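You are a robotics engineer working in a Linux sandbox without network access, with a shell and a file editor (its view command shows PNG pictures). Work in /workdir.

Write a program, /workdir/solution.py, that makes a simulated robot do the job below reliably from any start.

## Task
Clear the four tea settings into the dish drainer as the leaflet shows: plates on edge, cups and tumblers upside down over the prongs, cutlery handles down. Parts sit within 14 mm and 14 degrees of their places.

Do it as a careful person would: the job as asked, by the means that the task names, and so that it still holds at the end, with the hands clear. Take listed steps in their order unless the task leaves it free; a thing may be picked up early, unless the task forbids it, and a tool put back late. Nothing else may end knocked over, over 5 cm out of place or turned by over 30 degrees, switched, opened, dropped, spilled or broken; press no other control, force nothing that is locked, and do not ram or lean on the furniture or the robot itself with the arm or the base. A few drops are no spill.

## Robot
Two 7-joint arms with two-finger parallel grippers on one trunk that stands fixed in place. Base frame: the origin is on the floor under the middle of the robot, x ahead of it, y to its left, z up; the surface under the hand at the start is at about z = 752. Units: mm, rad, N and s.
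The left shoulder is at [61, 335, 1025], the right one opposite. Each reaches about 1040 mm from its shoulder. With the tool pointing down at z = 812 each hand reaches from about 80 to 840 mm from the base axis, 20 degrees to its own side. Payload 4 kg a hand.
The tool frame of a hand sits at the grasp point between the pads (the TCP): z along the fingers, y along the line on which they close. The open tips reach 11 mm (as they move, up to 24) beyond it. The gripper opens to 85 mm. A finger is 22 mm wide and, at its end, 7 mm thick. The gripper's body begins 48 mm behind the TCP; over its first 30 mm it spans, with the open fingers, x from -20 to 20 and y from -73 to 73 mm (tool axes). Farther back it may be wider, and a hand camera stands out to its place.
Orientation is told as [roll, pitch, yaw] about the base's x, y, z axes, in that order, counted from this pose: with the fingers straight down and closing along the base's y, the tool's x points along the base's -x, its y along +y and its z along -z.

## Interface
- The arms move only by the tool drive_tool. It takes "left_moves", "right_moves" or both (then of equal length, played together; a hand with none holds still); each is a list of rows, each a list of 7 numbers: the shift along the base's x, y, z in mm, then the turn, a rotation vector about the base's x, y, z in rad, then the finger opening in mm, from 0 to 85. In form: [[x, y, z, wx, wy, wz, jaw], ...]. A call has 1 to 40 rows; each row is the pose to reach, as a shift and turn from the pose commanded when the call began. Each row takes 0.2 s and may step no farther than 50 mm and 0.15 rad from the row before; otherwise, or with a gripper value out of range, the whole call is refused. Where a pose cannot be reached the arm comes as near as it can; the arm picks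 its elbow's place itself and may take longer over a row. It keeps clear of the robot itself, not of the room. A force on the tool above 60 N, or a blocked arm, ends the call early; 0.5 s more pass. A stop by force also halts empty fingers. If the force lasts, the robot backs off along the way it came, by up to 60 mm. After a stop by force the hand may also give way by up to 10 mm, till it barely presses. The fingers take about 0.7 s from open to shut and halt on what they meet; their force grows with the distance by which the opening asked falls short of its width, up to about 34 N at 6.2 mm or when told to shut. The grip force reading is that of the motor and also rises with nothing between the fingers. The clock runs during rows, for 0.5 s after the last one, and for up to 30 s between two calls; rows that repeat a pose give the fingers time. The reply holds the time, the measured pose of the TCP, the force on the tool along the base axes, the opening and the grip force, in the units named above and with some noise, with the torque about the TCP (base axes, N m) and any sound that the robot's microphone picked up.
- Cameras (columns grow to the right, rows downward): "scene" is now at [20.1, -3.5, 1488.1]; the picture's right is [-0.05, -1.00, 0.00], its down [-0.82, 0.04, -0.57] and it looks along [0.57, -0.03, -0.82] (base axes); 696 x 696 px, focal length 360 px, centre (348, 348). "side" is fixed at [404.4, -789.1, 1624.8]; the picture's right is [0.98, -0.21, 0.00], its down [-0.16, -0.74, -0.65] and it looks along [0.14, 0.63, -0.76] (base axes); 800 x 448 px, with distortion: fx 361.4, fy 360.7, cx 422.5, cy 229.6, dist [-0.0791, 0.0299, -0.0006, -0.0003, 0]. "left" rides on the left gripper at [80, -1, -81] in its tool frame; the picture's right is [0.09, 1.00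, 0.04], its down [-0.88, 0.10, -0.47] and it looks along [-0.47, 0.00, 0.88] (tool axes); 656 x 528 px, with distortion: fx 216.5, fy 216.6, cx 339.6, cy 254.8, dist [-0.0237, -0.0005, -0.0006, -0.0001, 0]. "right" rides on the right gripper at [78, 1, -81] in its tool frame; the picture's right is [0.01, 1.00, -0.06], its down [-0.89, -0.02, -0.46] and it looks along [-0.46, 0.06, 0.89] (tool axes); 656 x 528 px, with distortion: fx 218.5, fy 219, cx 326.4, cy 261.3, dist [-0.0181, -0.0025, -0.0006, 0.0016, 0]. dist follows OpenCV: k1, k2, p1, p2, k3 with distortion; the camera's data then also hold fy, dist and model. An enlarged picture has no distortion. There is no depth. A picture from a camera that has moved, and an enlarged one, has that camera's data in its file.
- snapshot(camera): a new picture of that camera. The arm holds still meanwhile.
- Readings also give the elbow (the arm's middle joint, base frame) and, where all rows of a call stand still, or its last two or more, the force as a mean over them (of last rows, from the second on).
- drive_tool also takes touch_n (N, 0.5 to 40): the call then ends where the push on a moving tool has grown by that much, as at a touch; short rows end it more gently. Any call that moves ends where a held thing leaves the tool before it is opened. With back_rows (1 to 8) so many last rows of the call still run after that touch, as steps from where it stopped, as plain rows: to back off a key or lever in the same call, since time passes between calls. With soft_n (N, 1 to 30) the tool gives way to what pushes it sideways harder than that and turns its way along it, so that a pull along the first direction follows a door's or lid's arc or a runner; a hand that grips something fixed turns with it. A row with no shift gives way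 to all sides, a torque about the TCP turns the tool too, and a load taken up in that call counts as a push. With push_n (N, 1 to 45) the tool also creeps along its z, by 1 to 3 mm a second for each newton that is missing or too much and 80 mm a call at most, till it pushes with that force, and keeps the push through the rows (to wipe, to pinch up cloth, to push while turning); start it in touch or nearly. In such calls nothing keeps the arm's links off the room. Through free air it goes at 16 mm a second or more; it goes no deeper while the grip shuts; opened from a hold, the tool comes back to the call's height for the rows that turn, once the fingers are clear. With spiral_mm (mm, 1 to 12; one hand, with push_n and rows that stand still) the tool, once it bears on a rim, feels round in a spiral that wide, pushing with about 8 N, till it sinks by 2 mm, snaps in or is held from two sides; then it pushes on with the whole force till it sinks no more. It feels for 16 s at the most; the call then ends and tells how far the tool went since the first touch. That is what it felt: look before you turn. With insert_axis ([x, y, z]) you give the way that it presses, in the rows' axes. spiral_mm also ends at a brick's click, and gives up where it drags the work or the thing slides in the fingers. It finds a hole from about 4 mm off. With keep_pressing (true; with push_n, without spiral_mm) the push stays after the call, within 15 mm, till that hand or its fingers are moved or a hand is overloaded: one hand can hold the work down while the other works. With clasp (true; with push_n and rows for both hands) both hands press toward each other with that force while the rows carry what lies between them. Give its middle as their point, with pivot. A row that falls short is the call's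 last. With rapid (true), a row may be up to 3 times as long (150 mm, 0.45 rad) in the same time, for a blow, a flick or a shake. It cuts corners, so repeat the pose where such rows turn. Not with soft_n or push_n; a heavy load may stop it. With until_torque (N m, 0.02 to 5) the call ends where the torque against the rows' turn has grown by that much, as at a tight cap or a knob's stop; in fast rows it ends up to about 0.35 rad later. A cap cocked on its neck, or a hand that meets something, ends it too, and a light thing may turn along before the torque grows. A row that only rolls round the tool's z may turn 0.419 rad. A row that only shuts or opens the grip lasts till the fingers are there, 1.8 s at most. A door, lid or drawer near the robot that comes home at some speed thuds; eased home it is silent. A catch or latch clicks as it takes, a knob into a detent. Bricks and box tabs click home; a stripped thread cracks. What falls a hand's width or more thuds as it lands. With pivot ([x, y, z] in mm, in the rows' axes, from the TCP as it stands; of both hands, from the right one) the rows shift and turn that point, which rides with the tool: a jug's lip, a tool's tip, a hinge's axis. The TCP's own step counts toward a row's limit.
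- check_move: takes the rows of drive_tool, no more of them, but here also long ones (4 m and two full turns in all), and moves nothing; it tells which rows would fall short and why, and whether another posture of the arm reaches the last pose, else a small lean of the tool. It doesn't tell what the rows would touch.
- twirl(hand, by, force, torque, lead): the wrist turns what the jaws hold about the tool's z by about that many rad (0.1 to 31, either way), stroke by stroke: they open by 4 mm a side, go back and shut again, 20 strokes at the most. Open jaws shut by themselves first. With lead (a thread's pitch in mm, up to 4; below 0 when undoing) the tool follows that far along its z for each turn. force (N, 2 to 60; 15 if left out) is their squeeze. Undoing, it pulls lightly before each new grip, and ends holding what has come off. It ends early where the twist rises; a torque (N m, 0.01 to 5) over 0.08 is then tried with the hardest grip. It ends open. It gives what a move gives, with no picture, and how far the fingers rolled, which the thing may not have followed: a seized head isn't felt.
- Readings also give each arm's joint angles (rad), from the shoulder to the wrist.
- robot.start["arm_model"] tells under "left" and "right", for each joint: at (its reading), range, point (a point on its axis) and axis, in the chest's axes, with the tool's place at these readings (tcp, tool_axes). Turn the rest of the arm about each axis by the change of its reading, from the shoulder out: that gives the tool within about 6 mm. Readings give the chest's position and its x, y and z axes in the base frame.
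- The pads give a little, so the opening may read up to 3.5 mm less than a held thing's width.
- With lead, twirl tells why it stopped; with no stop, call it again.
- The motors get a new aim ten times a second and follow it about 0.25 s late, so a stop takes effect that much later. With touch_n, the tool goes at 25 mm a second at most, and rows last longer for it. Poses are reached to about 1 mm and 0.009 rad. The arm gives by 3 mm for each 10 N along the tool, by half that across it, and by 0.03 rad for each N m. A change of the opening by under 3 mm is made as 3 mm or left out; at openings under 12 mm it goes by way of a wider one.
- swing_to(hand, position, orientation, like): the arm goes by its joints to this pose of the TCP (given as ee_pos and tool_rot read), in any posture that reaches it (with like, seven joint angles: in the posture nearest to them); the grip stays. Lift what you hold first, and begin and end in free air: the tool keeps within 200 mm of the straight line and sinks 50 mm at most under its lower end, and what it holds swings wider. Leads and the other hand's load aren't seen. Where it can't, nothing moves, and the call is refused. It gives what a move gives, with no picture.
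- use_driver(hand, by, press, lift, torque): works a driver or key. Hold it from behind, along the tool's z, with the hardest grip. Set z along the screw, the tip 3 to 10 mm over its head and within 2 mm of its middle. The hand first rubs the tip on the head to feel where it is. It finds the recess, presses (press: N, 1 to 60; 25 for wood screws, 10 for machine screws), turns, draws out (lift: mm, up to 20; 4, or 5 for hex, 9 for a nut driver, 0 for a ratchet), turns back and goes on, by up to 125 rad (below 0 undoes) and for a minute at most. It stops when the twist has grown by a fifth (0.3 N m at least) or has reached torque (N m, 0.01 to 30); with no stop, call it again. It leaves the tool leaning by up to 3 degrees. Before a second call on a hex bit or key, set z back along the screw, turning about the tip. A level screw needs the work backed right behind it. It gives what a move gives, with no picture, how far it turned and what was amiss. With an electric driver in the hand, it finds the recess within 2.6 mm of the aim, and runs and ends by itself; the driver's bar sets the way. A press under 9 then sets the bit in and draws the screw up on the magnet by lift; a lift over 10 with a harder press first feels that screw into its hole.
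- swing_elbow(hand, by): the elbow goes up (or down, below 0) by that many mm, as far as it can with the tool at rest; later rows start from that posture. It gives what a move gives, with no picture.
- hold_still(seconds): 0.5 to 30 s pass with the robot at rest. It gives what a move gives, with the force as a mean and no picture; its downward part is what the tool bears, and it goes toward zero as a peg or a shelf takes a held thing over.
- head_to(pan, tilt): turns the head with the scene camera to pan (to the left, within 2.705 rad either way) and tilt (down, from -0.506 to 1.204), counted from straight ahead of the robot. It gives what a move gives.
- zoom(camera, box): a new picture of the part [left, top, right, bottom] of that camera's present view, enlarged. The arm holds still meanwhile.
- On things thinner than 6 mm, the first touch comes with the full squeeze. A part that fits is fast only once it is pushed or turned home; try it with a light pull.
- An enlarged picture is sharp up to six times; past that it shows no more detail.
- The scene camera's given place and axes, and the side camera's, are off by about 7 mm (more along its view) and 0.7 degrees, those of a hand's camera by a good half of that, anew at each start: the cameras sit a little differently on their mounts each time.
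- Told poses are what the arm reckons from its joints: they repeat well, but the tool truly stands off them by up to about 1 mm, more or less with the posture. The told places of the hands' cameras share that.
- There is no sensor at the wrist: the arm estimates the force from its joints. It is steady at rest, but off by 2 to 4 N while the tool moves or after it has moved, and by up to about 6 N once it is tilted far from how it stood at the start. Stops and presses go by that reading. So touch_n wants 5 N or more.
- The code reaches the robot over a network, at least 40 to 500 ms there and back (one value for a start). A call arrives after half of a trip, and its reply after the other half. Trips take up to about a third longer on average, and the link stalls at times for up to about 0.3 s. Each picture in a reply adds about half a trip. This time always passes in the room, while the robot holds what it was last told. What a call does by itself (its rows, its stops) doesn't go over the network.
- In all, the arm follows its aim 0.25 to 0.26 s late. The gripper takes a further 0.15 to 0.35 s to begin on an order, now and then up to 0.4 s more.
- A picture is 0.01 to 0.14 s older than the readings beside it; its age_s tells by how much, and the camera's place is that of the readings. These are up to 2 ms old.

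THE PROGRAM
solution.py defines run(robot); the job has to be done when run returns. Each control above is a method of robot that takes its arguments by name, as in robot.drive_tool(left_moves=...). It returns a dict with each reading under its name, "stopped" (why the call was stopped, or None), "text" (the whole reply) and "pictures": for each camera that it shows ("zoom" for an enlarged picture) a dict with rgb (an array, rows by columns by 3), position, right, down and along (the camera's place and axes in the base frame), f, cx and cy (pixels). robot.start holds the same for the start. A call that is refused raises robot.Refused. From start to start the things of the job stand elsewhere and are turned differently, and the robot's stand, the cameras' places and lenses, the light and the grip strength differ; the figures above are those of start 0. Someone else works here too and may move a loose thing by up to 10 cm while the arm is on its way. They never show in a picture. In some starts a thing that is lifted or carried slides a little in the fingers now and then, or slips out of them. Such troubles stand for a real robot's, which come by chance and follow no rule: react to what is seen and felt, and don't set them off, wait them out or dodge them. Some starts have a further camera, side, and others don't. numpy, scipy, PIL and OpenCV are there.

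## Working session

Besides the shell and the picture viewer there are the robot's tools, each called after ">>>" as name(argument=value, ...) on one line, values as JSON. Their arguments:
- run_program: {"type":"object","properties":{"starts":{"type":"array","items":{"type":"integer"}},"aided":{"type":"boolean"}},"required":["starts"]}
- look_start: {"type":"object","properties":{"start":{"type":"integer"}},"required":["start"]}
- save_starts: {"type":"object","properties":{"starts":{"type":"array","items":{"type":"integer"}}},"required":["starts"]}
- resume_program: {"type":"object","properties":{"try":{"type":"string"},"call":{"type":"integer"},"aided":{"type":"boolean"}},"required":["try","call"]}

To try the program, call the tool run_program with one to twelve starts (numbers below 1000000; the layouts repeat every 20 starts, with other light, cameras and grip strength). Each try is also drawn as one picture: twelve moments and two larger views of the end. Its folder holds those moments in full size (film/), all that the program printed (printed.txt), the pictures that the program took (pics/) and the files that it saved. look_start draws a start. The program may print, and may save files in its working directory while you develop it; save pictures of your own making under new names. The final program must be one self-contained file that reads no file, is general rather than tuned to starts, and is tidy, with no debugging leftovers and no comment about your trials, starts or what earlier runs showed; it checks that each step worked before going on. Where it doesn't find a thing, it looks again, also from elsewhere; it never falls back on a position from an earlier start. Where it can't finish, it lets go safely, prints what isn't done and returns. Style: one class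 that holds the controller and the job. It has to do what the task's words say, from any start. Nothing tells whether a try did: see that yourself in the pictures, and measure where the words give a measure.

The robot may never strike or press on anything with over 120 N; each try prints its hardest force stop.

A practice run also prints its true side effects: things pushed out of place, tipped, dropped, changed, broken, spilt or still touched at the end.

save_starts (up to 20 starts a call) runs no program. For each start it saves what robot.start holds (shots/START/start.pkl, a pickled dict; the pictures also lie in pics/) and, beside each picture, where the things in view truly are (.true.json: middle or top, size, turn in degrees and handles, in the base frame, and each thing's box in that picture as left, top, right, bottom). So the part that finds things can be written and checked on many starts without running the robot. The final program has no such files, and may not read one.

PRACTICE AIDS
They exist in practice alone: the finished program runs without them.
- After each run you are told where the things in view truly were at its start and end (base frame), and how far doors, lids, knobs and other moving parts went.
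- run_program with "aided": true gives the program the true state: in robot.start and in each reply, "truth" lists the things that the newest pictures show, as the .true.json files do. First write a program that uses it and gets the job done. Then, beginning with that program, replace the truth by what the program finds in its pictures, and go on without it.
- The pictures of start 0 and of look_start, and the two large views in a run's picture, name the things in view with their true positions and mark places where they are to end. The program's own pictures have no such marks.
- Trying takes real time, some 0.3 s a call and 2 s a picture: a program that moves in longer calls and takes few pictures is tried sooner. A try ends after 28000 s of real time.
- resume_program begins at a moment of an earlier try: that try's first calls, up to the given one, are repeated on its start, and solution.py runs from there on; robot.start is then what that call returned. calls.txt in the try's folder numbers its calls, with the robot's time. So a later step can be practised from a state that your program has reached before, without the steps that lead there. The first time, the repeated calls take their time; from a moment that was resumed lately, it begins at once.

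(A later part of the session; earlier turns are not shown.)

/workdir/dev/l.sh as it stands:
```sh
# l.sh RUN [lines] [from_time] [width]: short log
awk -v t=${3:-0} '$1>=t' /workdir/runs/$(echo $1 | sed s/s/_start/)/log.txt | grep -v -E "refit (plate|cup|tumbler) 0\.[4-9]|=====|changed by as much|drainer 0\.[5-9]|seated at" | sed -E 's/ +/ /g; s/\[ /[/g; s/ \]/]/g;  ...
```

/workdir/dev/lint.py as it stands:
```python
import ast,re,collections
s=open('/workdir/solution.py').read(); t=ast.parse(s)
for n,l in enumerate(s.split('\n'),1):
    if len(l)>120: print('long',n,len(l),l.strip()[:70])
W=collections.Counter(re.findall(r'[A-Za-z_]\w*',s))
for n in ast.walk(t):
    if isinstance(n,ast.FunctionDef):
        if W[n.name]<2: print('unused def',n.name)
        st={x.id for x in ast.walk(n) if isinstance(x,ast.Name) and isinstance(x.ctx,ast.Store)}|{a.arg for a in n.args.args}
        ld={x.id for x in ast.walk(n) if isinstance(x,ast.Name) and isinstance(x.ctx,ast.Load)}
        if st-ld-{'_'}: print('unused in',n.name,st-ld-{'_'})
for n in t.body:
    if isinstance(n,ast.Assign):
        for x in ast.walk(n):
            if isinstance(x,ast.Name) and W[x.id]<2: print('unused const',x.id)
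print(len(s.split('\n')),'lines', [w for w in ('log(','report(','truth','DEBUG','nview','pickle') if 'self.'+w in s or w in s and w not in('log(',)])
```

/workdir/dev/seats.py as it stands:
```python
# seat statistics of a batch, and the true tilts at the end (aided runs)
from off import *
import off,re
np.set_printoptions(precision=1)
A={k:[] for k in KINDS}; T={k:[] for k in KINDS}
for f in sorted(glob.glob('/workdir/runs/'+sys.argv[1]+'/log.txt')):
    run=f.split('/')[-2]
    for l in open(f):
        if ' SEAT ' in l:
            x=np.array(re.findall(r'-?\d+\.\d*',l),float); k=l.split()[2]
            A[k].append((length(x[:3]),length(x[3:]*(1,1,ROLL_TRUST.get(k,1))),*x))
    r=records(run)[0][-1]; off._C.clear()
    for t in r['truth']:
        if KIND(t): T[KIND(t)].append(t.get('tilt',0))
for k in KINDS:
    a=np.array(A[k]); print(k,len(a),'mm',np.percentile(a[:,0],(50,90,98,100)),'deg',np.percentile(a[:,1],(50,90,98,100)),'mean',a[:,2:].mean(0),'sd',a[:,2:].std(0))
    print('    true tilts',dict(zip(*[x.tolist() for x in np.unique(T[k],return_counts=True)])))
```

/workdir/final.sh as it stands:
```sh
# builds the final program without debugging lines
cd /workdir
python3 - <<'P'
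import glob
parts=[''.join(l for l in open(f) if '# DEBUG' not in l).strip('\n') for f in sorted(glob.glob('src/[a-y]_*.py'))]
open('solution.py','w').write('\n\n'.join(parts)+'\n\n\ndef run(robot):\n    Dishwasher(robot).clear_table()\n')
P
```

>>> run_program(starts=[128,129,140,141,142,143,144,145,146,147,148,149], aided=true)

```text
start 128: the program ran to its end; ended at 1464 s after 947 calls; force stops 0; side effects: none; picture: runs/033_start128/film.png
truly, at the start (base frame, mm): dish drainer middle [590.0, 90.0, 790.0], turned -86.0 degrees; blue cake plate middle [466.0, 386.0, 752.0], turned -176.0 degrees; cake fork middle [486.0, 387.0, 764.0], turned -87.0 degrees; coffee spoon middle [452.0, 384.0, 762.0], turned 94.0 degrees; blue cup middle [751.0, 614.0, 769.0], turned 9.0 degrees; yellow tumbler middle [657.0, -370.0, 781.0], turned 118.0 degrees; blue cake plate middle [662.0, 396.0, 752.0], turned -118.0 degrees; cake fork middle [671.0, 413.0, 764.0], turned -28.0 degrees; coffee spoon middle [652.0, 374.0, 762.0], turned 152.0 degrees; blue cup middle [580.0, -348.0, 769.0], turned -166.0 degrees; yellow tumbler middle [607.0, 544.0, 781.0], turned 81.0 degrees; blue cake plate middle [487.0, -242.0, 752.0], turned 89.0 degrees; cake fork middle [486.0, -262.0, 764.0], turned 175.0 degrees; coffee spoon middle [488.0, -221.0, 762.0], turned 179.0 degrees; blue cup middle [500.0, -376.0, 769.0], turned -90.0 degrees; yellow tumbler middle [463.0, 522.0, 781.0], turned -100.0 degrees
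truly, at the end (base frame, mm): dish drainer middle [590.0, 90.0, 790.0], turned -86.0 degrees; blue cake plate middle [631.0, 267.0, 832.0], turned -177.0 degrees; cake fork middle [524.0, 140.0, 819.0], turned 89.0 degrees; coffee spoon middle [478.0, 132.0, 811.0], turned 92.0 degrees; blue cup middle [631.0, -54.0, 780.0], turned -88.0 degrees; yellow tumbler middle [560.0, 39.0, 791.0], turned 166.0 degrees; blue cake plate middle [635.0, 220.0, 831.0], turned -176.0 degrees; cake fork middle [522.0, 184.0, 818.0], turned 96.0 degrees; coffee spoon middle [475.0, 176.0, 812.0], turned 89.0 degrees; blue cup middle [499.0, -64.0, 780.0], turned -88.0 degrees; yellow tumbler middle [627.0, 44.0, 791.0], turned -137.0 degrees; blue cake plate middle [638.0, 172.0, 831.0], turned 13.0 degrees; cake fork middle [516.0, 272.0, 818.0], turned 92.0 degrees; coffee spoon middle [470.0, 263.0, 812.0], turned 96.0 degrees; blue cup middle [565.0, -60.0, 780.0], turned -87.0 degrees; yellow tumbler middle [692.0, 47.0, 791.0], turned 72.0 degrees
All four settings are in the drainer.

start 129: the program ran to its end; ended at 1498 s after 1002 calls; force stops 0; side effects: none; picture: runs/033_start129/film.png
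truly, at the start (base frame, mm): dish drainer middle [479.0, -72.0, 802.0], turned -90.0 degrees; blue cake plate middle [366.0, 255.0, 763.0], turned 24.0 degrees; cake fork middle [347.0, 247.0, 775.0], turned 114.0 degrees; coffee spoon middle [383.0, 263.0, 773.0], turned -66.0 degrees; blue cup middle [671.0, -520.0, 780.0], turned 156.0 degrees; yellow tumbler middle [420.0, 408.0, 792.0], turned 114.0 degrees; blue cake plate middle [545.0, 250.0, 763.0], turned -102.0 degrees; cake fork middle [549.0, 270.0, 775.0], turned -12.0 degrees; coffee spoon middle [544.0, 238.0, 772.0], turned 164.0 degrees; blue cup middle [515.0, 450.0, 780.0], turned 89.0 degrees; yellow tumbler middle [602.0, 440.0, 792.0], turned 85.0 degrees; blue cake plate middle [401.0, -404.0, 763.0], turned -84.0 degrees; cake fork middle [399.0, -384.0, 775.0], turned 6.0 degrees; coffee spoon middle [403.0, -425.0, 773.0], turned 6.0 degrees; blue cup middle [507.0, -507.0, 780.0], turned 60.0 degrees; yellow tumbler middle [416.0, -539.0, 792.0], turned -92.0 degrees
truly, at the end (base frame, mm): dish drainer middle [479.0, -72.0, 802.0], turned -90.0 degrees; blue cake plate middle [533.0, 105.0, 843.0], turned 179.0 degrees; cake fork middle [418.0, -16.0, 831.0], turned 88.0 degrees; coffee spoon middle [369.0, -21.0, 823.0], turned 95.0 degrees; blue cup middle [378.0, -222.0, 791.0], turned -92.0 degrees; yellow tumbler middle [513.0, -120.0, 803.0], turned 136.0 degrees; blue cake plate middle [532.0, 56.0, 844.0], turned 0.0 degrees; cake fork middle [417.0, 28.0, 830.0], turned 84.0 degrees; coffee spoon middle [368.0, 23.0, 823.0], turned 93.0 degrees; blue cup middle [580.0, -222.0, 791.0], turned -88.0 degrees; yellow tumbler middle [446.0, -121.0, 803.0], turned -161.0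 degrees; blue cake plate middle [532.0, 9.0, 843.0], turned -1.0 degrees; cake fork middle [418.0, 117.0, 830.0], turned 87.0 degrees; coffee spoon middle [370.0, 112.0, 823.0], turned 90.0 degrees; blue cup middle [514.0, -222.0, 791.0], turned -89.0 degrees; yellow tumbler middle [377.0, -120.0, 803.0], turned -20.0 degrees
All four settings are in the drainer.

start 140: the program ran to its end; ended at 1483 s after 956 calls; force stops 0; side effects: none; picture: runs/033_start140/film.png
truly, at the start (base frame, mm): dish drainer middle [557.0, -53.0, 799.0], turned -97.0 degrees; blue cake plate middle [429.0, 254.0, 762.0], turned -62.0 degrees; cake fork middle [420.0, 272.0, 773.0], turned 28.0 degrees; coffee spoon middle [438.0, 240.0, 771.0], turned -152.0 degrees; blue cup middle [680.0, 407.0, 778.0], turned -129.0 degrees; yellow tumbler middle [666.0, -493.0, 790.0], turned 95.0 degrees; blue cake plate middle [616.0, 276.0, 762.0], turned -94.0 degrees; cake fork middle [618.0, 295.0, 773.0], turned -4.0 degrees; coffee spoon middle [616.0, 253.0, 772.0], turned 176.0 degrees; blue cup middle [591.0, 414.0, 778.0], turned 96.0 degrees; yellow tumbler middle [572.0, -491.0, 790.0], turned 59.0 degrees; blue cake plate middle [500.0, -371.0, 762.0], turned 3.0 degrees; cake fork middle [480.0, -372.0, 773.0], turned 93.0 degrees; coffee spoon middle [520.0, -370.0, 771.0], turned 93.0 degrees; blue cup middle [444.0, -531.0, 778.0], turned -103.0 degrees; yellow tumbler middle [389.0, 454.0, 790.0], turned -93.0 degrees
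truly, at the end (base frame, mm): dish drainer middle [557.0, -53.0, 799.0], turned -97.0 degrees; blue cake plate middle [629.0, 109.0, 839.0], turned -7.0 degrees; cake fork middle [502.0, 7.0, 827.0], turned 76.0 degrees; coffee spoon middle [457.0, 8.0, 820.0], turned 91.0 degrees; blue cup middle [507.0, -192.0, 789.0], turned -99.0 degrees; yellow tumbler middle [519.0, -97.0, 800.0], turned 159.0 degrees; blue cake plate middle [623.0, 63.0, 839.0], turned 175.0 degrees; cake fork middle [508.0, 50.0, 825.0], turned 81.0 degrees; coffee spoon middle [462.0, 50.0, 820.0], turned 72.0 degrees; blue cup middle [571.0, -201.0, 789.0], turned -97.0 degrees; yellow tumbler middle [583.0, -103.0, 800.0], turned -150.0 degrees; blue cake plate middle [617.0, 17.0, 839.0], turned 176.0 degrees; cake fork middle [520.0, 134.0, 826.0], turned 84.0 degrees; coffee spoon middle [474.0, 135.0, 820.0], turned 103.0 degrees; blue cup middle [438.0, -187.0, 789.0], turned -97.0 degrees; yellow tumbler middle [646.0, -113.0, 800.0], turned 80.0 degrees
All four settings are in the drainer.

start 141: the program ran to its end; ended at 1590 s after 940 calls; force stops 0; side effects: none; picture: runs/033_start141/film.png
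truly, at the start (base frame, mm): dish drainer middle [506.0, 2.0, 791.0], turned -97.0 degrees; blue cake plate middle [387.0, 323.0, 753.0], turned -60.0 degrees; cake fork middle [377.0, 340.0, 765.0], turned 30.0 degrees; coffee spoon middle [392.0, 316.0, 762.0], turned -147.0 degrees; blue cup middle [439.0, 519.0, 770.0], turned -10.0 degrees; yellow tumbler middle [381.0, 468.0, 781.0], turned 120.0 degrees; blue cake plate middle [585.0, 320.0, 753.0], turned -124.0 degrees; cake fork middle [597.0, 336.0, 765.0], turned -34.0 degrees; coffee spoon middle [574.0, 300.0, 763.0], turned 146.0 degrees; blue cup middle [442.0, -492.0, 770.0], turned -25.0 degrees; yellow tumbler middle [619.0, 505.0, 781.0], turned 85.0 degrees; blue cake plate middle [345.0, -305.0, 753.0], turned 74.0 degrees; cake fork middle [339.0, -324.0, 765.0], turned 164.0 degrees; coffee spoon middle [350.0, -282.0, 763.0], turned -16.0 degrees; blue cup middle [350.0, -448.0, 770.0], turned -108.0 degrees; yellow tumbler middle [534.0, 515.0, 781.0], turned -91.0 degrees
truly, at the end (base frame, mm): dish drainer middle [506.0, 2.0, 791.0], turned -97.0 degrees; blue cake plate middle [579.0, 167.0, 833.0], turned -7.0 degrees; cake fork middle [451.0, 64.0, 819.0], turned 79.0 degrees; coffee spoon middle [405.0, 64.0, 812.0], turned 81.0 degrees; blue cup middle [584.0, -154.0, 780.0], turned -98.0 degrees; yellow tumbler middle [598.0, -57.0, 792.0], turned -66.0 degrees; blue cake plate middle [573.0, 120.0, 833.0], turned 175.0 degrees; cake fork middle [457.0, 106.0, 819.0], turned 83.0 degrees; coffee spoon middle [407.0, 108.0, 811.0], turned 101.0 degrees; blue cup middle [456.0, -138.0, 780.0], turned -99.0 degrees; yellow tumbler middle [468.0, -41.0, 792.0], turned -52.0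 degrees; blue cake plate middle [567.0, 74.0, 831.0], turned 172.0 degrees; cake fork middle [467.0, 192.0, 819.0], turned 89.0 degrees; coffee spoon middle [421.0, 193.0, 812.0], turned 84.0 degrees; blue cup middle [521.0, -147.0, 780.0], turned -96.0 degrees; yellow tumbler middle [533.0, -49.0, 792.0], turned -57.0 degrees
All four settings are in the drainer.

start 142: the program ran to its end; ended at 1389 s after 935 calls; force stops 0; side effects: none; picture: runs/033_start142/film.png
truly, at the start (base frame, mm): dish drainer middle [547.0, -59.0, 794.0], turned -99.0 degrees; blue cake plate middle [501.0, 285.0, 755.0], turned -66.0 degrees; cake fork middle [493.0, 303.0, 767.0], turned 24.0 degrees; coffee spoon middle [510.0, 269.0, 765.0], turned -156.0 degrees; blue cup middle [445.0, 430.0, 773.0], turned 111.0 degrees; yellow tumbler middle [701.0, -514.0, 784.0], turned 125.0 degrees; blue cake plate middle [683.0, 267.0, 755.0], turned -104.0 degrees; cake fork middle [688.0, 287.0, 767.0], turned -17.0 degrees; coffee spoon middle [678.0, 246.0, 765.0], turned -14.0 degrees; blue cup middle [678.0, 434.0, 773.0], turned 53.0 degrees; yellow tumbler middle [768.0, 428.0, 784.0], turned 87.0 degrees; blue cake plate middle [427.0, -364.0, 755.0], turned 168.0 degrees; cake fork middle [447.0, -368.0, 767.0], turned -101.0 degrees; coffee spoon middle [406.0, -359.0, 765.0], turned -102.0 degrees; blue cup middle [521.0, 411.0, 773.0], turned -109.0 degrees; yellow tumbler middle [515.0, -509.0, 784.0], turned -85.0 degrees
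truly, at the end (base frame, mm): dish drainer middle [547.0, -59.0, 794.0], turned -99.0 degrees; blue cake plate middle [628.0, 109.0, 836.0], turned 14.0 degrees; cake fork middle [493.0, 7.0, 822.0], turned 76.0 degrees; coffee spoon middle [445.0, 9.0, 816.0], turned 79.0 degrees; blue cup middle [623.0, -225.0, 783.0], turned -98.0 degrees; yellow tumbler middle [438.0, -91.0, 795.0], turned 105.0 degrees; blue cake plate middle [621.0, 61.0, 836.0], turned 178.0 degrees; cake fork middle [498.0, 52.0, 822.0], turned 73.0 degrees; coffee spoon middle [452.0, 54.0, 816.0], turned 76.0 degrees; blue cup middle [488.0, -202.0, 783.0], turned -100.0 degrees; yellow tumbler middle [638.0, -123.0, 795.0], turned -106.0 degrees; blue cake plate middle [612.0, 13.0, 837.0], turned 176.0 degrees; cake fork middle [514.0, 140.0, 823.0], turned 73.0 degrees; coffee spoon middle [466.0, 142.0, 816.0], turned 78.0 degrees; blue cup middle [555.0, -214.0, 783.0], turned -98.0 degrees; yellow tumbler middle [505.0, -101.0, 795.0], turned -15.0 degrees
All four settings are in the drainer.

start 143: the program ran to its end; ended at 1500 s after 932 calls; force stops 0; side effects: none; picture: runs/033_start143/film.png
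truly, at the start (base frame, mm): dish drainer middle [602.0, -10.0, 798.0], turned -94.0 degrees; blue cake plate middle [582.0, 302.0, 761.0], turned -68.0 degrees; cake fork middle [575.0, 320.0, 772.0], turned 22.0 degrees; coffee spoon middle [589.0, 283.0, 770.0], turned 19.0 degrees; blue cup middle [443.0, -519.0, 777.0], turned -169.0 degrees; yellow tumbler middle [747.0, 426.0, 789.0], turned 82.0 degrees; blue cake plate middle [775.0, 285.0, 761.0], turned -132.0 degrees; cake fork middle [788.0, 299.0, 772.0], turned -42.0 degrees; coffee spoon middle [761.0, 267.0, 771.0], turned 138.0 degrees; blue cup middle [610.0, 443.0, 777.0], turned 42.0 degrees; yellow tumbler middle [828.0, 460.0, 789.0], turned 36.0 degrees; blue cake plate middle [504.0, -328.0, 761.0], turned -84.0 degrees; cake fork middle [502.0, -309.0, 771.0], turned -5.0 degrees; coffee spoon middle [506.0, -348.0, 770.0], turned 6.0 degrees; blue cup middle [654.0, -498.0, 777.0], turned 123.0 degrees; yellow tumbler middle [519.0, 476.0, 789.0], turned -132.0 degrees
truly, at the end (base frame, mm): dish drainer middle [602.0, -10.0, 798.0], turned -94.0 degrees; blue cake plate middle [666.0, 155.0, 838.0], turned -5.0 degrees; cake fork middle [545.0, 48.0, 825.0], turned 83.0 degrees; coffee spoon middle [501.0, 46.0, 818.0], turned 81.0 degrees; blue cup middle [623.0, -156.0, 788.0], turned -95.0 degrees; yellow tumbler middle [631.0, -58.0, 799.0], turned 144.0 degrees; blue cake plate middle [662.0, 109.0, 837.0], turned 175.0 degrees; cake fork middle [549.0, 90.0, 825.0], turned 85.0 degrees; coffee spoon middle [503.0, 89.0, 819.0], turned 86.0 degrees; blue cup middle [689.0, -160.0, 788.0], turned -94.0 degrees; yellow tumbler middle [567.0, -54.0, 799.0], turned -100.0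 degrees; blue cake plate middle [659.0, 63.0, 838.0], turned 173.0 degrees; cake fork middle [556.0, 175.0, 824.0], turned 88.0 degrees; coffee spoon middle [509.0, 174.0, 818.0], turned 83.0 degrees; blue cup middle [495.0, -145.0, 788.0], turned -94.0 degrees; yellow tumbler middle [695.0, -63.0, 799.0], turned 98.0 degrees
All four settings are in the drainer.

start 144: the program ran to its end; ended at 2740 s after 1537 calls; force stops 0; side effects: none; picture: runs/033_start144/film.png
truly, at the start (base frame, mm): dish drainer middle [546.0, 9.0, 799.0], turned -81.0 degrees; blue cake plate middle [490.0, 320.0, 759.0], turned -75.0 degrees; cake fork middle [485.0, 340.0, 771.0], turned 15.0 degrees; coffee spoon middle [496.0, 299.0, 770.0], turned 21.0 degrees; blue cup middle [435.0, 526.0, 777.0], turned 108.0 degrees; yellow tumbler middle [535.0, 489.0, 789.0], turned 92.0 degrees; blue cake plate middle [683.0, 334.0, 759.0], turned -117.0 degrees; cake fork middle [693.0, 352.0, 771.0], turned -27.0 degrees; coffee spoon middle [674.0, 315.0, 770.0], turned -27.0 degrees; blue cup middle [631.0, 464.0, 777.0], turned 44.0 degrees; yellow tumbler middle [724.0, 475.0, 789.0], turned 53.0 degrees; blue cake plate middle [435.0, -330.0, 759.0], turned -91.0 degrees; cake fork middle [435.0, -309.0, 771.0], turned -1.0 degrees; coffee spoon middle [435.0, -351.0, 770.0], turned -1.0 degrees; blue cup middle [569.0, -454.0, 777.0], turned 89.0 degrees; yellow tumbler middle [389.0, -442.0, 789.0], turned -142.0 degrees
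truly, at the end (base frame, mm): dish drainer middle [546.0, 9.0, 799.0], turned -81.0 degrees; blue cake plate middle [572.0, 195.0, 841.0], turned 9.0 degrees; cake fork middle [475.0, 56.0, 828.0], turned 90.0 degrees; coffee spoon middle [420.0, 47.0, 818.0], turned 128.0 degrees; blue cup middle [669.0, -124.0, 788.0], turned -78.0 degrees; yellow tumbler middle [451.0, -53.0, 800.0], turned -36.0 degrees; blue cake plate middle [580.0, 146.0, 841.0], turned -170.0 degrees; cake fork middle [466.0, 100.0, 828.0], turned 90.0 degrees; coffee spoon middle [429.0, 43.0, 820.0], turned 87.0 degrees; blue cup middle [601.0, -136.0, 788.0], turned -83.0 degrees; yellow tumbler middle [652.0, -23.0, 800.0], turned -117.0 degrees; blue cake plate middle [582.0, 98.0, 837.0], turned 0.0 degrees; cake fork middle [454.0, 189.0, 828.0], turned 99.0 degrees; coffee spoon middle [407.0, 176.0, 820.0], turned 95.0 degrees; blue cup middle [467.0, -155.0, 788.0], turned -80.0 degrees; yellow tumbler middle [585.0, -34.0, 800.0], turned 91.0 degrees
Not in the drainer: spoon, plate, plate

start 145: the program ran to its end; ended at 1481 s after 987 calls; force stops 0; side effects: none; picture: runs/033_start145/film.png
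truly, at the start (base frame, mm): dish drainer middle [543.0, 35.0, 808.0], turned -91.0 degrees; blue cake plate middle [402.0, 347.0, 770.0], turned -77.0 degrees; cake fork middle [398.0, 366.0, 782.0], turned 13.0 degrees; coffee spoon middle [407.0, 331.0, 779.0], turned -167.0 degrees; blue cup middle [570.0, 513.0, 787.0], turned -49.0 degrees; yellow tumbler middle [476.0, 489.0, 798.0], turned 105.0 degrees; blue cake plate middle [603.0, 343.0, 770.0], turned -115.0 degrees; cake fork middle [611.0, 361.0, 782.0], turned -25.0 degrees; coffee spoon middle [594.0, 321.0, 780.0], turned 155.0 degrees; blue cup middle [668.0, 529.0, 787.0], turned -33.0 degrees; yellow tumbler middle [344.0, 469.0, 798.0], turned 68.0 degrees; blue cake plate middle [417.0, -273.0, 770.0], turned -110.0 degrees; cake fork middle [424.0, -255.0, 782.0], turned -20.0 degrees; coffee spoon middle [409.0, -292.0, 780.0], turned -20.0 degrees; blue cup middle [370.0, -458.0, 787.0], turned -108.0 degrees; yellow tumbler middle [482.0, -474.0, 798.0], turned -97.0 degrees
truly, at the end (base frame, mm): dish drainer middle [543.0, 34.0, 808.0], turned -91.0 degrees; blue cake plate middle [596.0, 206.0, 848.0], turned -1.0 degrees; cake fork middle [481.0, 90.0, 835.0], turned 85.0 degrees; coffee spoon middle [434.0, 85.0, 829.0], turned 80.0 degrees; blue cup middle [635.0, -114.0, 797.0], turned -97.0 degrees; yellow tumbler middle [574.0, -14.0, 809.0], turned 153.0 degrees; blue cake plate middle [596.0, 159.0, 848.0], turned -76.0 degrees; cake fork middle [482.0, 133.0, 836.0], turned 75.0 degrees; coffee spoon middle [436.0, 128.0, 829.0], turned 71.0 degrees; blue cup middle [574.0, -112.0, 797.0], turned -91.0 degrees; yellow tumbler middle [640.0, -15.0, 809.0], turned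 112.0 degrees; blue cake plate middle [595.0, 113.0, 848.0], turned 5.0 degrees; cake fork middle [483.0, 219.0, 836.0], turned 83.0 degrees; coffee spoon middle [438.0, 214.0, 829.0], turned 89.0 degrees; blue cup middle [505.0, -112.0, 797.0], turned -90.0 degrees; yellow tumbler middle [508.0, -14.0, 809.0], turned 46.0 degrees
All four settings are in the drainer.

start 146: the program ran to its end; ended at 1400 s after 941 calls; force stops 0; side effects: none; picture: runs/033_start146/film.png
truly, at the start (base frame, mm): dish drainer middle [515.0, -94.0, 789.0], turned -91.0 degrees; blue cake plate middle [357.0, 262.0, 751.0], turned -84.0 degrees; cake fork middle [355.0, 282.0, 763.0], turned 6.0 degrees; coffee spoon middle [360.0, 246.0, 761.0], turned -174.0 degrees; blue cup middle [569.0, -564.0, 768.0], turned 93.0 degrees; yellow tumbler middle [424.0, 360.0, 779.0], turned 123.0 degrees; blue cake plate middle [561.0, 267.0, 751.0], turned -94.0 degrees; cake fork middle [563.0, 287.0, 763.0], turned -4.0 degrees; coffee spoon middle [561.0, 244.0, 761.0], turned 176.0 degrees; blue cup middle [502.0, 397.0, 768.0], turned 83.0 degrees; yellow tumbler middle [572.0, 388.0, 779.0], turned 120.0 degrees; blue cake plate middle [413.0, -386.0, 751.0], turned -88.0 degrees; cake fork middle [413.0, -366.0, 763.0], turned 2.0 degrees; coffee spoon middle [413.0, -406.0, 761.0], turned 2.0 degrees; blue cup middle [496.0, -574.0, 768.0], turned 71.0 degrees; yellow tumbler middle [290.0, 385.0, 779.0], turned -103.0 degrees
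truly, at the end (base frame, mm): dish drainer middle [515.0, -94.0, 789.0], turned -91.0 degrees; blue cake plate middle [569.0, 77.0, 829.0], turned 0.0 degrees; cake fork middle [455.0, -39.0, 817.0], turned 84.0 degrees; coffee spoon middle [409.0, -43.0, 810.0], turned 88.0 degrees; blue cup middle [415.0, -236.0, 778.0], turned -91.0 degrees; yellow tumbler middle [546.0, -141.0, 790.0], turned -173.0 degrees; blue cake plate middle [569.0, 30.0, 829.0], turned 109.0 degrees; cake fork middle [455.0, 4.0, 816.0], turned 79.0 degrees; coffee spoon middle [409.0, 0.0, 810.0], turned 81.0 degrees; blue cup middle [611.0, -237.0, 778.0], turned -89.0 degrees; yellow tumbler middle [482.0, -140.0, 790.0], turned 160.0 degrees; blue cake plate middle [568.0, -16.0, 829.0], turned -3.0 degrees; cake fork middle [456.0, 90.0, 816.0], turned 86.0 degrees; coffee spoon middle [411.0, 86.0, 810.0], turned 95.0 degrees; blue cup middle [481.0, -237.0, 778.0], turned -92.0 degrees; yellow tumbler middle [612.0, -140.0, 790.0], turned 162.0 degrees
All four settings are in the drainer.

start 147: the program ran to its end; ended at 1695 s after 959 calls; force stops 0; side effects: none; picture: runs/033_start147/film.png
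truly, at the start (base frame, mm): dish drainer middle [657.0, -59.0, 802.0], turned -92.0 degrees; blue cake plate middle [556.0, 253.0, 765.0], turned -75.0 degrees; cake fork middle [551.0, 272.0, 776.0], turned 15.0 degrees; coffee spoon middle [561.0, 237.0, 774.0], turned -165.0 degrees; blue cup middle [779.0, -531.0, 782.0], turned -83.0 degrees; yellow tumbler middle [716.0, 389.0, 793.0], turned 123.0 degrees; blue cake plate middle [766.0, 248.0, 765.0], turned -91.0 degrees; cake fork middle [766.0, 268.0, 776.0], turned -1.0 degrees; coffee spoon middle [765.0, 228.0, 774.0], turned -7.0 degrees; blue cup middle [622.0, 387.0, 782.0], turned 38.0 degrees; yellow tumbler middle [804.0, 386.0, 793.0], turned 89.0 degrees; blue cake plate middle [566.0, -389.0, 765.0], turned -93.0 degrees; cake fork middle [568.0, -370.0, 776.0], turned -3.0 degrees; coffee spoon middle [565.0, -410.0, 774.0], turned -3.0 degrees; blue cup middle [542.0, -540.0, 782.0], turned -95.0 degrees; yellow tumbler middle [623.0, -538.0, 793.0], turned -104.0 degrees
truly, at the end (base frame, mm): dish drainer middle [658.0, -60.0, 802.0], turned -92.0 degrees; blue cake plate middle [717.0, 111.0, 844.0], turned 177.0 degrees; cake fork middle [598.0, -3.0, 830.0], turned 78.0 degrees; coffee spoon middle [552.0, -6.0, 823.0], turned 89.0 degrees; blue cup middle [552.0, -200.0, 792.0], turned -91.0 degrees; yellow tumbler middle [687.0, -108.0, 803.0], turned 14.0 degrees; blue cake plate middle [714.0, 64.0, 842.0], turned 178.0 degrees; cake fork middle [600.0, 40.0, 830.0], turned 84.0 degrees; coffee spoon middle [554.0, 37.0, 823.0], turned 89.0 degrees; blue cup middle [751.0, -210.0, 792.0], turned -93.0 degrees; yellow tumbler middle [622.0, -105.0, 803.0], turned -147.0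 degrees; blue cake plate middle [712.0, 17.0, 843.0], turned 176.0 degrees; cake fork middle [603.0, 127.0, 829.0], turned 86.0 degrees; coffee spoon middle [557.0, 124.0, 823.0], turned 89.0 degrees; blue cup middle [684.0, -207.0, 792.0], turned -93.0 degrees; yellow tumbler middle [555.0, -103.0, 803.0], turned 21.0 degrees
All four settings are in the drainer.

start 148: the program ran to its end; ended at 1430 s after 952 calls; force stops 0; side effects: none; picture: runs/033_start148/film.png
truly, at the start (base frame, mm): dish drainer middle [590.0, 90.0, 790.0], turned -86.0 degrees; blue cake plate middle [466.0, 386.0, 752.0], turned -176.0 degrees; cake fork middle [486.0, 387.0, 764.0], turned -87.0 degrees; coffee spoon middle [451.0, 384.0, 762.0], turned 94.0 degrees; blue cup middle [750.0, 614.0, 769.0], turned 9.0 degrees; yellow tumbler middle [657.0, -370.0, 781.0], turned 118.0 degrees; blue cake plate middle [662.0, 396.0, 752.0], turned -118.0 degrees; cake fork middle [671.0, 413.0, 764.0], turned -28.0 degrees; coffee spoon middle [652.0, 374.0, 762.0], turned 152.0 degrees; blue cup middle [580.0, -348.0, 769.0], turned -166.0 degrees; yellow tumbler middle [607.0, 544.0, 781.0], turned 81.0 degrees; blue cake plate middle [487.0, -242.0, 752.0], turned 89.0 degrees; cake fork middle [486.0, -262.0, 764.0], turned 175.0 degrees; coffee spoon middle [488.0, -221.0, 762.0], turned 179.0 degrees; blue cup middle [500.0, -375.0, 769.0], turned -90.0 degrees; yellow tumbler middle [463.0, 522.0, 781.0], turned -100.0 degrees
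truly, at the end (base frame, mm): dish drainer middle [590.0, 90.0, 790.0], turned -86.0 degrees; blue cake plate middle [632.0, 267.0, 831.0], turned -175.0 degrees; cake fork middle [525.0, 141.0, 818.0], turned 93.0 degrees; coffee spoon middle [479.0, 132.0, 812.0], turned 91.0 degrees; blue cup middle [633.0, -56.0, 780.0], turned -86.0 degrees; yellow tumbler middle [560.0, 40.0, 791.0], turned -154.0 degrees; blue cake plate middle [635.0, 220.0, 831.0], turned -170.0 degrees; cake fork middle [525.0, 184.0, 819.0], turned 66.0 degrees; coffee spoon middle [476.0, 176.0, 811.0], turned 84.0 degrees; blue cup middle [501.0, -64.0, 780.0], turned -85.0 degrees; yellow tumbler middle [627.0, 45.0, 791.0], turned -137.0 degrees; blue cake plate middle [638.0, 173.0, 831.0], turned 0.0 degrees; cake fork middle [516.0, 272.0, 818.0], turned 87.0 degrees; coffee spoon middle [471.0, 264.0, 812.0], turned 98.0 degrees; blue cup middle [565.0, -61.0, 780.0], turned -88.0 degrees; yellow tumbler middle [692.0, 49.0, 791.0], turned 68.0 degrees
All four settings are in the drainer.

start 149: the program ran to its end; ended at 1431 s after 959 calls; force stops 0; side effects: none; picture: runs/033_start149/film.png
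truly, at the start (base frame, mm): dish drainer middle [479.0, -72.0, 802.0], turned -90.0 degrees; blue cake plate middle [366.0, 255.0, 763.0], turned 24.0 degrees; cake fork middle [347.0, 247.0, 775.0], turned 114.0 degrees; coffee spoon middle [383.0, 263.0, 773.0], turned -66.0 degrees; blue cup middle [671.0, -520.0, 780.0], turned 156.0 degrees; yellow tumbler middle [420.0, 408.0, 792.0], turned 114.0 degrees; blue cake plate middle [545.0, 250.0, 763.0], turned -102.0 degrees; cake fork middle [549.0, 270.0, 775.0], turned -12.0 degrees; coffee spoon middle [544.0, 238.0, 772.0], turned 164.0 degrees; blue cup middle [515.0, 450.0, 780.0], turned 89.0 degrees; yellow tumbler middle [602.0, 440.0, 792.0], turned 85.0 degrees; blue cake plate middle [401.0, -404.0, 763.0], turned -84.0 degrees; cake fork middle [399.0, -384.0, 775.0], turned 6.0 degrees; coffee spoon middle [403.0, -425.0, 773.0], turned 6.0 degrees; blue cup middle [507.0, -507.0, 780.0], turned 60.0 degrees; yellow tumbler middle [416.0, -539.0, 792.0], turned -92.0 degrees
truly, at the end (base frame, mm): dish drainer middle [479.0, -72.0, 802.0], turned -90.0 degrees; blue cake plate middle [533.0, 105.0, 844.0], turned 179.0 degrees; cake fork middle [416.0, -16.0, 830.0], turned 91.0 degrees; coffee spoon middle [369.0, -21.0, 823.0], turned 93.0 degrees; blue cup middle [377.0, -219.0, 791.0], turned -91.0 degrees; yellow tumbler middle [511.0, -120.0, 803.0], turned -163.0 degrees; blue cake plate middle [532.0, 57.0, 844.0], turned -4.0 degrees; cake fork middle [416.0, 28.0, 830.0], turned 82.0 degrees; coffee spoon middle [369.0, 23.0, 823.0], turned 84.0 degrees; blue cup middle [579.0, -221.0, 791.0], turned -93.0 degrees; yellow tumbler middle [444.0, -120.0, 803.0], turned -145.0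 degrees; blue cake plate middle [532.0, 8.0, 843.0], turned -2.0 degrees; cake fork middle [416.0, 117.0, 830.0], turned 85.0 degrees; coffee spoon middle [369.0, 112.0, 824.0], turned 96.0 degrees; blue cup middle [512.0, -220.0, 791.0], turned -90.0 degrees; yellow tumbler middle [378.0, -120.0, 803.0], turned -37.0 degrees
All four settings are in the drainer.
```

```bash
cd /workdir; grep TROUBLE runs/033_*/log.txt | cut -c10-150
```

```text
start129/log.txt: 356 TROUBLE a fork slipped out of the left hand
start129/log.txt:1333 TROUBLE a tumbler is no longer where it was
start140/log.txt: 162 TROUBLE a spoon slipped out of the left hand
start144/log.txt: 189 TROUBLE a spoon has rolled flat between the fingers
start144/log.txt: 225 TROUBLE a spoon does not sit in its place
start144/log.txt: 234 TROUBLE a spoon is no longer where it was
start144/log.txt: 441 TROUBLE a spoon is nowhere to be seen
start144/log.txt: 652 TROUBLE a spoon is nowhere to be seen
start144/log.txt:1249 TROUBLE the fingers did not get round a plate
start144/log.txt:1272 TROUBLE a plate slipped out of the right hand
start144/log.txt:1386 TROUBLE a plate is nowhere to be seen
start144/log.txt:1492 TROUBLE a plate is nowhere to be seen
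start144/log.txt:1607 TROUBLE a plate is nowhere to be seen
start144/log.txt:1650 TROUBLE a plate did not go down into its place
start144/log.txt:1665 TROUBLE a plate did not go down into its place
start144/log.txt:1678 TROUBLE a plate did not go down into its place
start144/log.txt:1678 TROUBLE there is no room to put a plate down
start144/log.txt:1693 TROUBLE a plate did not go down into its place
start144/log.txt:1693 TROUBLE there is no room to put a plate down
start144/log.txt:1701 TROUBLE a plate slipped out of the right hand
start144/log.txt:1830 TROUBLE a plate is nowhere to be seen
start144/log.txt:1925 TROUBLE a plate is nowhere to be seen
start144/log.txt:2273 TROUBLE a tumbler has turned in the fingers
start144/log.txt:2285 TROUBLE a tumbler did not go down into its place
start144/log.txt:2296 TROUBLE a tumbler did not go down into its place
start144/log.txt:2682 TROUBLE a fork does not sit in its place
start145/log.txt: 960 TROUBLE a cup is no longer where it was
start147/log.txt: 398 TROUBLE a fork slipped out of the left hand
start148/log.txt: 687 TROUBLE a plate is no longer where it was
start149/log.txt: 783 TROUBLE a cup is no longer where it was
```

```bash
cd /workdir; sh dev/l.sh 033s144 32 165 175; echo; sh dev/l.sh 033s144 26 1232 175
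```

```text
 170 taken 24.8 want 24.6 
 173 place right 3 cost 0.6 z [0. 0. -1.]
 179 v45 FIT spoon 0.46 [427. 41. 892.] y-47 t88 | err [0. -0.8 -1.3] y78 t90 [1.6 1.9 -0.] d [0.3 -0.6 0.2 1.7 1.6 -0.4] 0 0.46 0.44
 189 TROUBLE a spoon has rolled flat between the fingers
 189 place right 3 cost 0.9 z [-0. -0. -1.]
 195 v48 FIT spoon 0.41 [436. 48. 898.] y163 t88 | err [6.5 13.4 6.] y138 t82 [1.1 2. -0.] d [8.2 7.7 6.7 6.9 -3.3 -179.3] 1 0.35 0.56
 198 v50 FIT spoon 0.48 [429. 53. 908.] y86 t92 | err [0.8 5.8 3.9] y138 t82 [-3.7 1.7 -0.2] d [2.5 -0. 5.1 -1.2 0.1 1.6] 0 0.46 0.48
 207 touched 4.678266385485699 
 215 v53 FIT spoon 0.45 [419. 40. 820.] y125 t108 | err [-1.6 -6.6 1.8] y127 t68 [-1.2 2.4 -1.1] d [-8.8 -1. -5.7 -12.9 -12.8 -6.6] 1 0.50 0.50
 215 SEAT spoon 3 [-0.3 -8.1 -0.8] [10.6 -18.6 -7.]
 220 v55 FIT spoon 0.31 [428. 41. 825.] y100 t94 | err [7.2 -5.5 7.4] y127 t68 [-12.4 15.7 -4.9] d [0. 0. 0. 0. 0. 0.] 1 0.20 0.10 0.04 0.09
 225 v57 FIT spoon 0.37 [420. 40. 820.] y122 t111 | err [-1.1 -6.8 2.] y127 t68 [-1.5 1.1 -0.8] d [-8.3 -1.3 -5.4 -15.2 -10.9 1.5] 1 0.47 0.50 0.02 0.45 0.58 0.48
 225 SEAT spoon 3 [0.1 -7.7 -0.6] [8.6 -20.6 1.2]
 225 TROUBLE a spoon does not sit in its place
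 225 SEAT spoon 3 [0.1 -7.7 -0.6] [8.6 -20.6 1.2]
 234 v59 refit spoon 0.33 [420. 40. 820.] y122 t111 | err [-1.1 -6.8 2.] y127 t68 [-1.5 1.1 -0.8] d [0. 0. 0. 0. 0. 0.]
 234 TROUBLE a spoon is no longer where it was
 248 SEARCH spoon 67 [0.]
 258 SEARCH spoon 68 [8.6 6.8 9.8 6.1 7.2 6.3 6.4 7.3 6.3 8.4 6.9 6.3]
 258 SEARCH spoon 68 [0.]
 277 SEARCH spoon 69 [7.6 7.8 6.7 6.2 6.9 6.2 7.2 6.5 6.2 6.7 5.9 10.3]
 294 SEARCH spoon 70 [8.3 7.4 7.2 6.8 6.8 7.1 6.6 7.4 7.2 6.7 7. 7.6]
 306 SEARCH spoon 71 [7.6 5.9 5.9 6.4 6. 7.2 8. 8.8 5.5 5.4 5.7 6.7]
 320 SEARCH spoon 72 [6.6 6.3 5.9 6. 5.8 6. 4.5 5.4 4.3 4.8 5. 4.7]
 331 SEARCH spoon 73 [10.3 9.6 9.6 8.2 8.8 8.9 9.5 8.1 8.6 8.5 7.7 11.]
 341 SEARCH spoon 74 [8. 7.4 8.3 7.7 8.8 7.9 8.7 7.2 6.6 7.1 6.4 7.7]
 349 SEARCH spoon 75 [8.8 8. 7.4 8.4 7.4 6.7 6.8 6.9 7.4 7.7 6.9 6.3]
 358 SEARCH spoon 76 [8.1 8.8 7.7 7.2 7. 7. 8.3 7.4 7. 8.1 7.7 7.3]
 368 SEARCH spoon 77 [8. 7.9 6.9 6.5 6.4 6.2 7.4 6.1 7.9 6.3 7.1 6.2]
 381 SEARCH spoon 78 [5.7 5.1 4.9 6.1 4.7 6.6 3.9 5. 7.5 4.7 4.9 6.3]
 393 SEARCH spoon 79 [8.3 6.8 6.4 6. 8.1 6.1 5.9 8.6 6.4 6.6 5.8 5.9]
 403 SEARCH spoon 80 [6.4 5.3 4.5 6.7 6.9 4.7 4.7 6.8 6. 5.5 4.9 6.]

1238 v207 FIT plate 0.73 [579. 147. 841.] y7 t87 | err [-0.5 0.2 0.1] y-170 t88 d [0.9 2.5 -0.8 -2.8 -0.1 0.] 0 0.57 0.87
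1238 SEAT plate 1 [-2.3 1.3 -0.8] [-0. -2.8 0.]
1243 pick right rim cost 0.3 z [-0.4 -0.3 -0.9] jaw 22 [0.2 0.9 -0.1 1.3 0.3 1.5 -1.3]
1247 v209 refit plate 0.36 [455. -337. 760.] y0 t0 | err [-8.6 1.7 0.7] y-91 t0 d [19.2 -7.7 0. 0. 0. 0.]
1249 TROUBLE the fingers did not get round a plate
1251 pick right rim cost 0.3 z [-0.3 -0.4 -0.9] jaw 22 [0.2 0.9 -0.1 1.3 0.4 1.5 -1.2]
1260 gripped 13.0 want 4.0 [0.8, 1.9, 5.2]
1264 place right 2 cost 0.7 z [0.1 0.3 -0.9] [0.5 0.7 -0.1 0.8 -0.1 1.4 -0.4]
1269 short: right stopped in row 10 (right hand): the held thing left the tool; the commanded pose is now the measured one [1.5 0.3 -0.1 0. -0. -0.] [0.5 0.7 -0.2 0.8 -0. 1.4 
1272 TROUBLE a plate slipped out of the right hand
1280 SEARCH plate 219 [0.]
1292 SEARCH plate 220 [10. 8.4 7.1 9.6 8.9 8.2 7.9 6.1 9.1 6.7 8.4 5.2]
1292 SEARCH plate 220 [0.]
1292 SEARCH plate 220 [15.4]
1292 SEARCH plate 220 [0.]
1302 SEARCH plate 221 [8.6 11.1 9.2 6.5 6. 8.6 6.1 7.7 9.1 7.3 4.4 4.6]
1310 SEARCH plate 222 [0.]
1316 SEARCH plate 223 [0.]
1322 SEARCH plate 224 [0.]
1327 SEARCH plate 225 [0.]
1331 SEARCH plate 226 [0.]
1337 SEARCH plate 227 [0.]
1344 SEARCH plate 228 [0.]
1349 SEARCH plate 229 [0.]
1354 SEARCH plate 230 [0.]
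1360 SEARCH plate 231 [0.]
```

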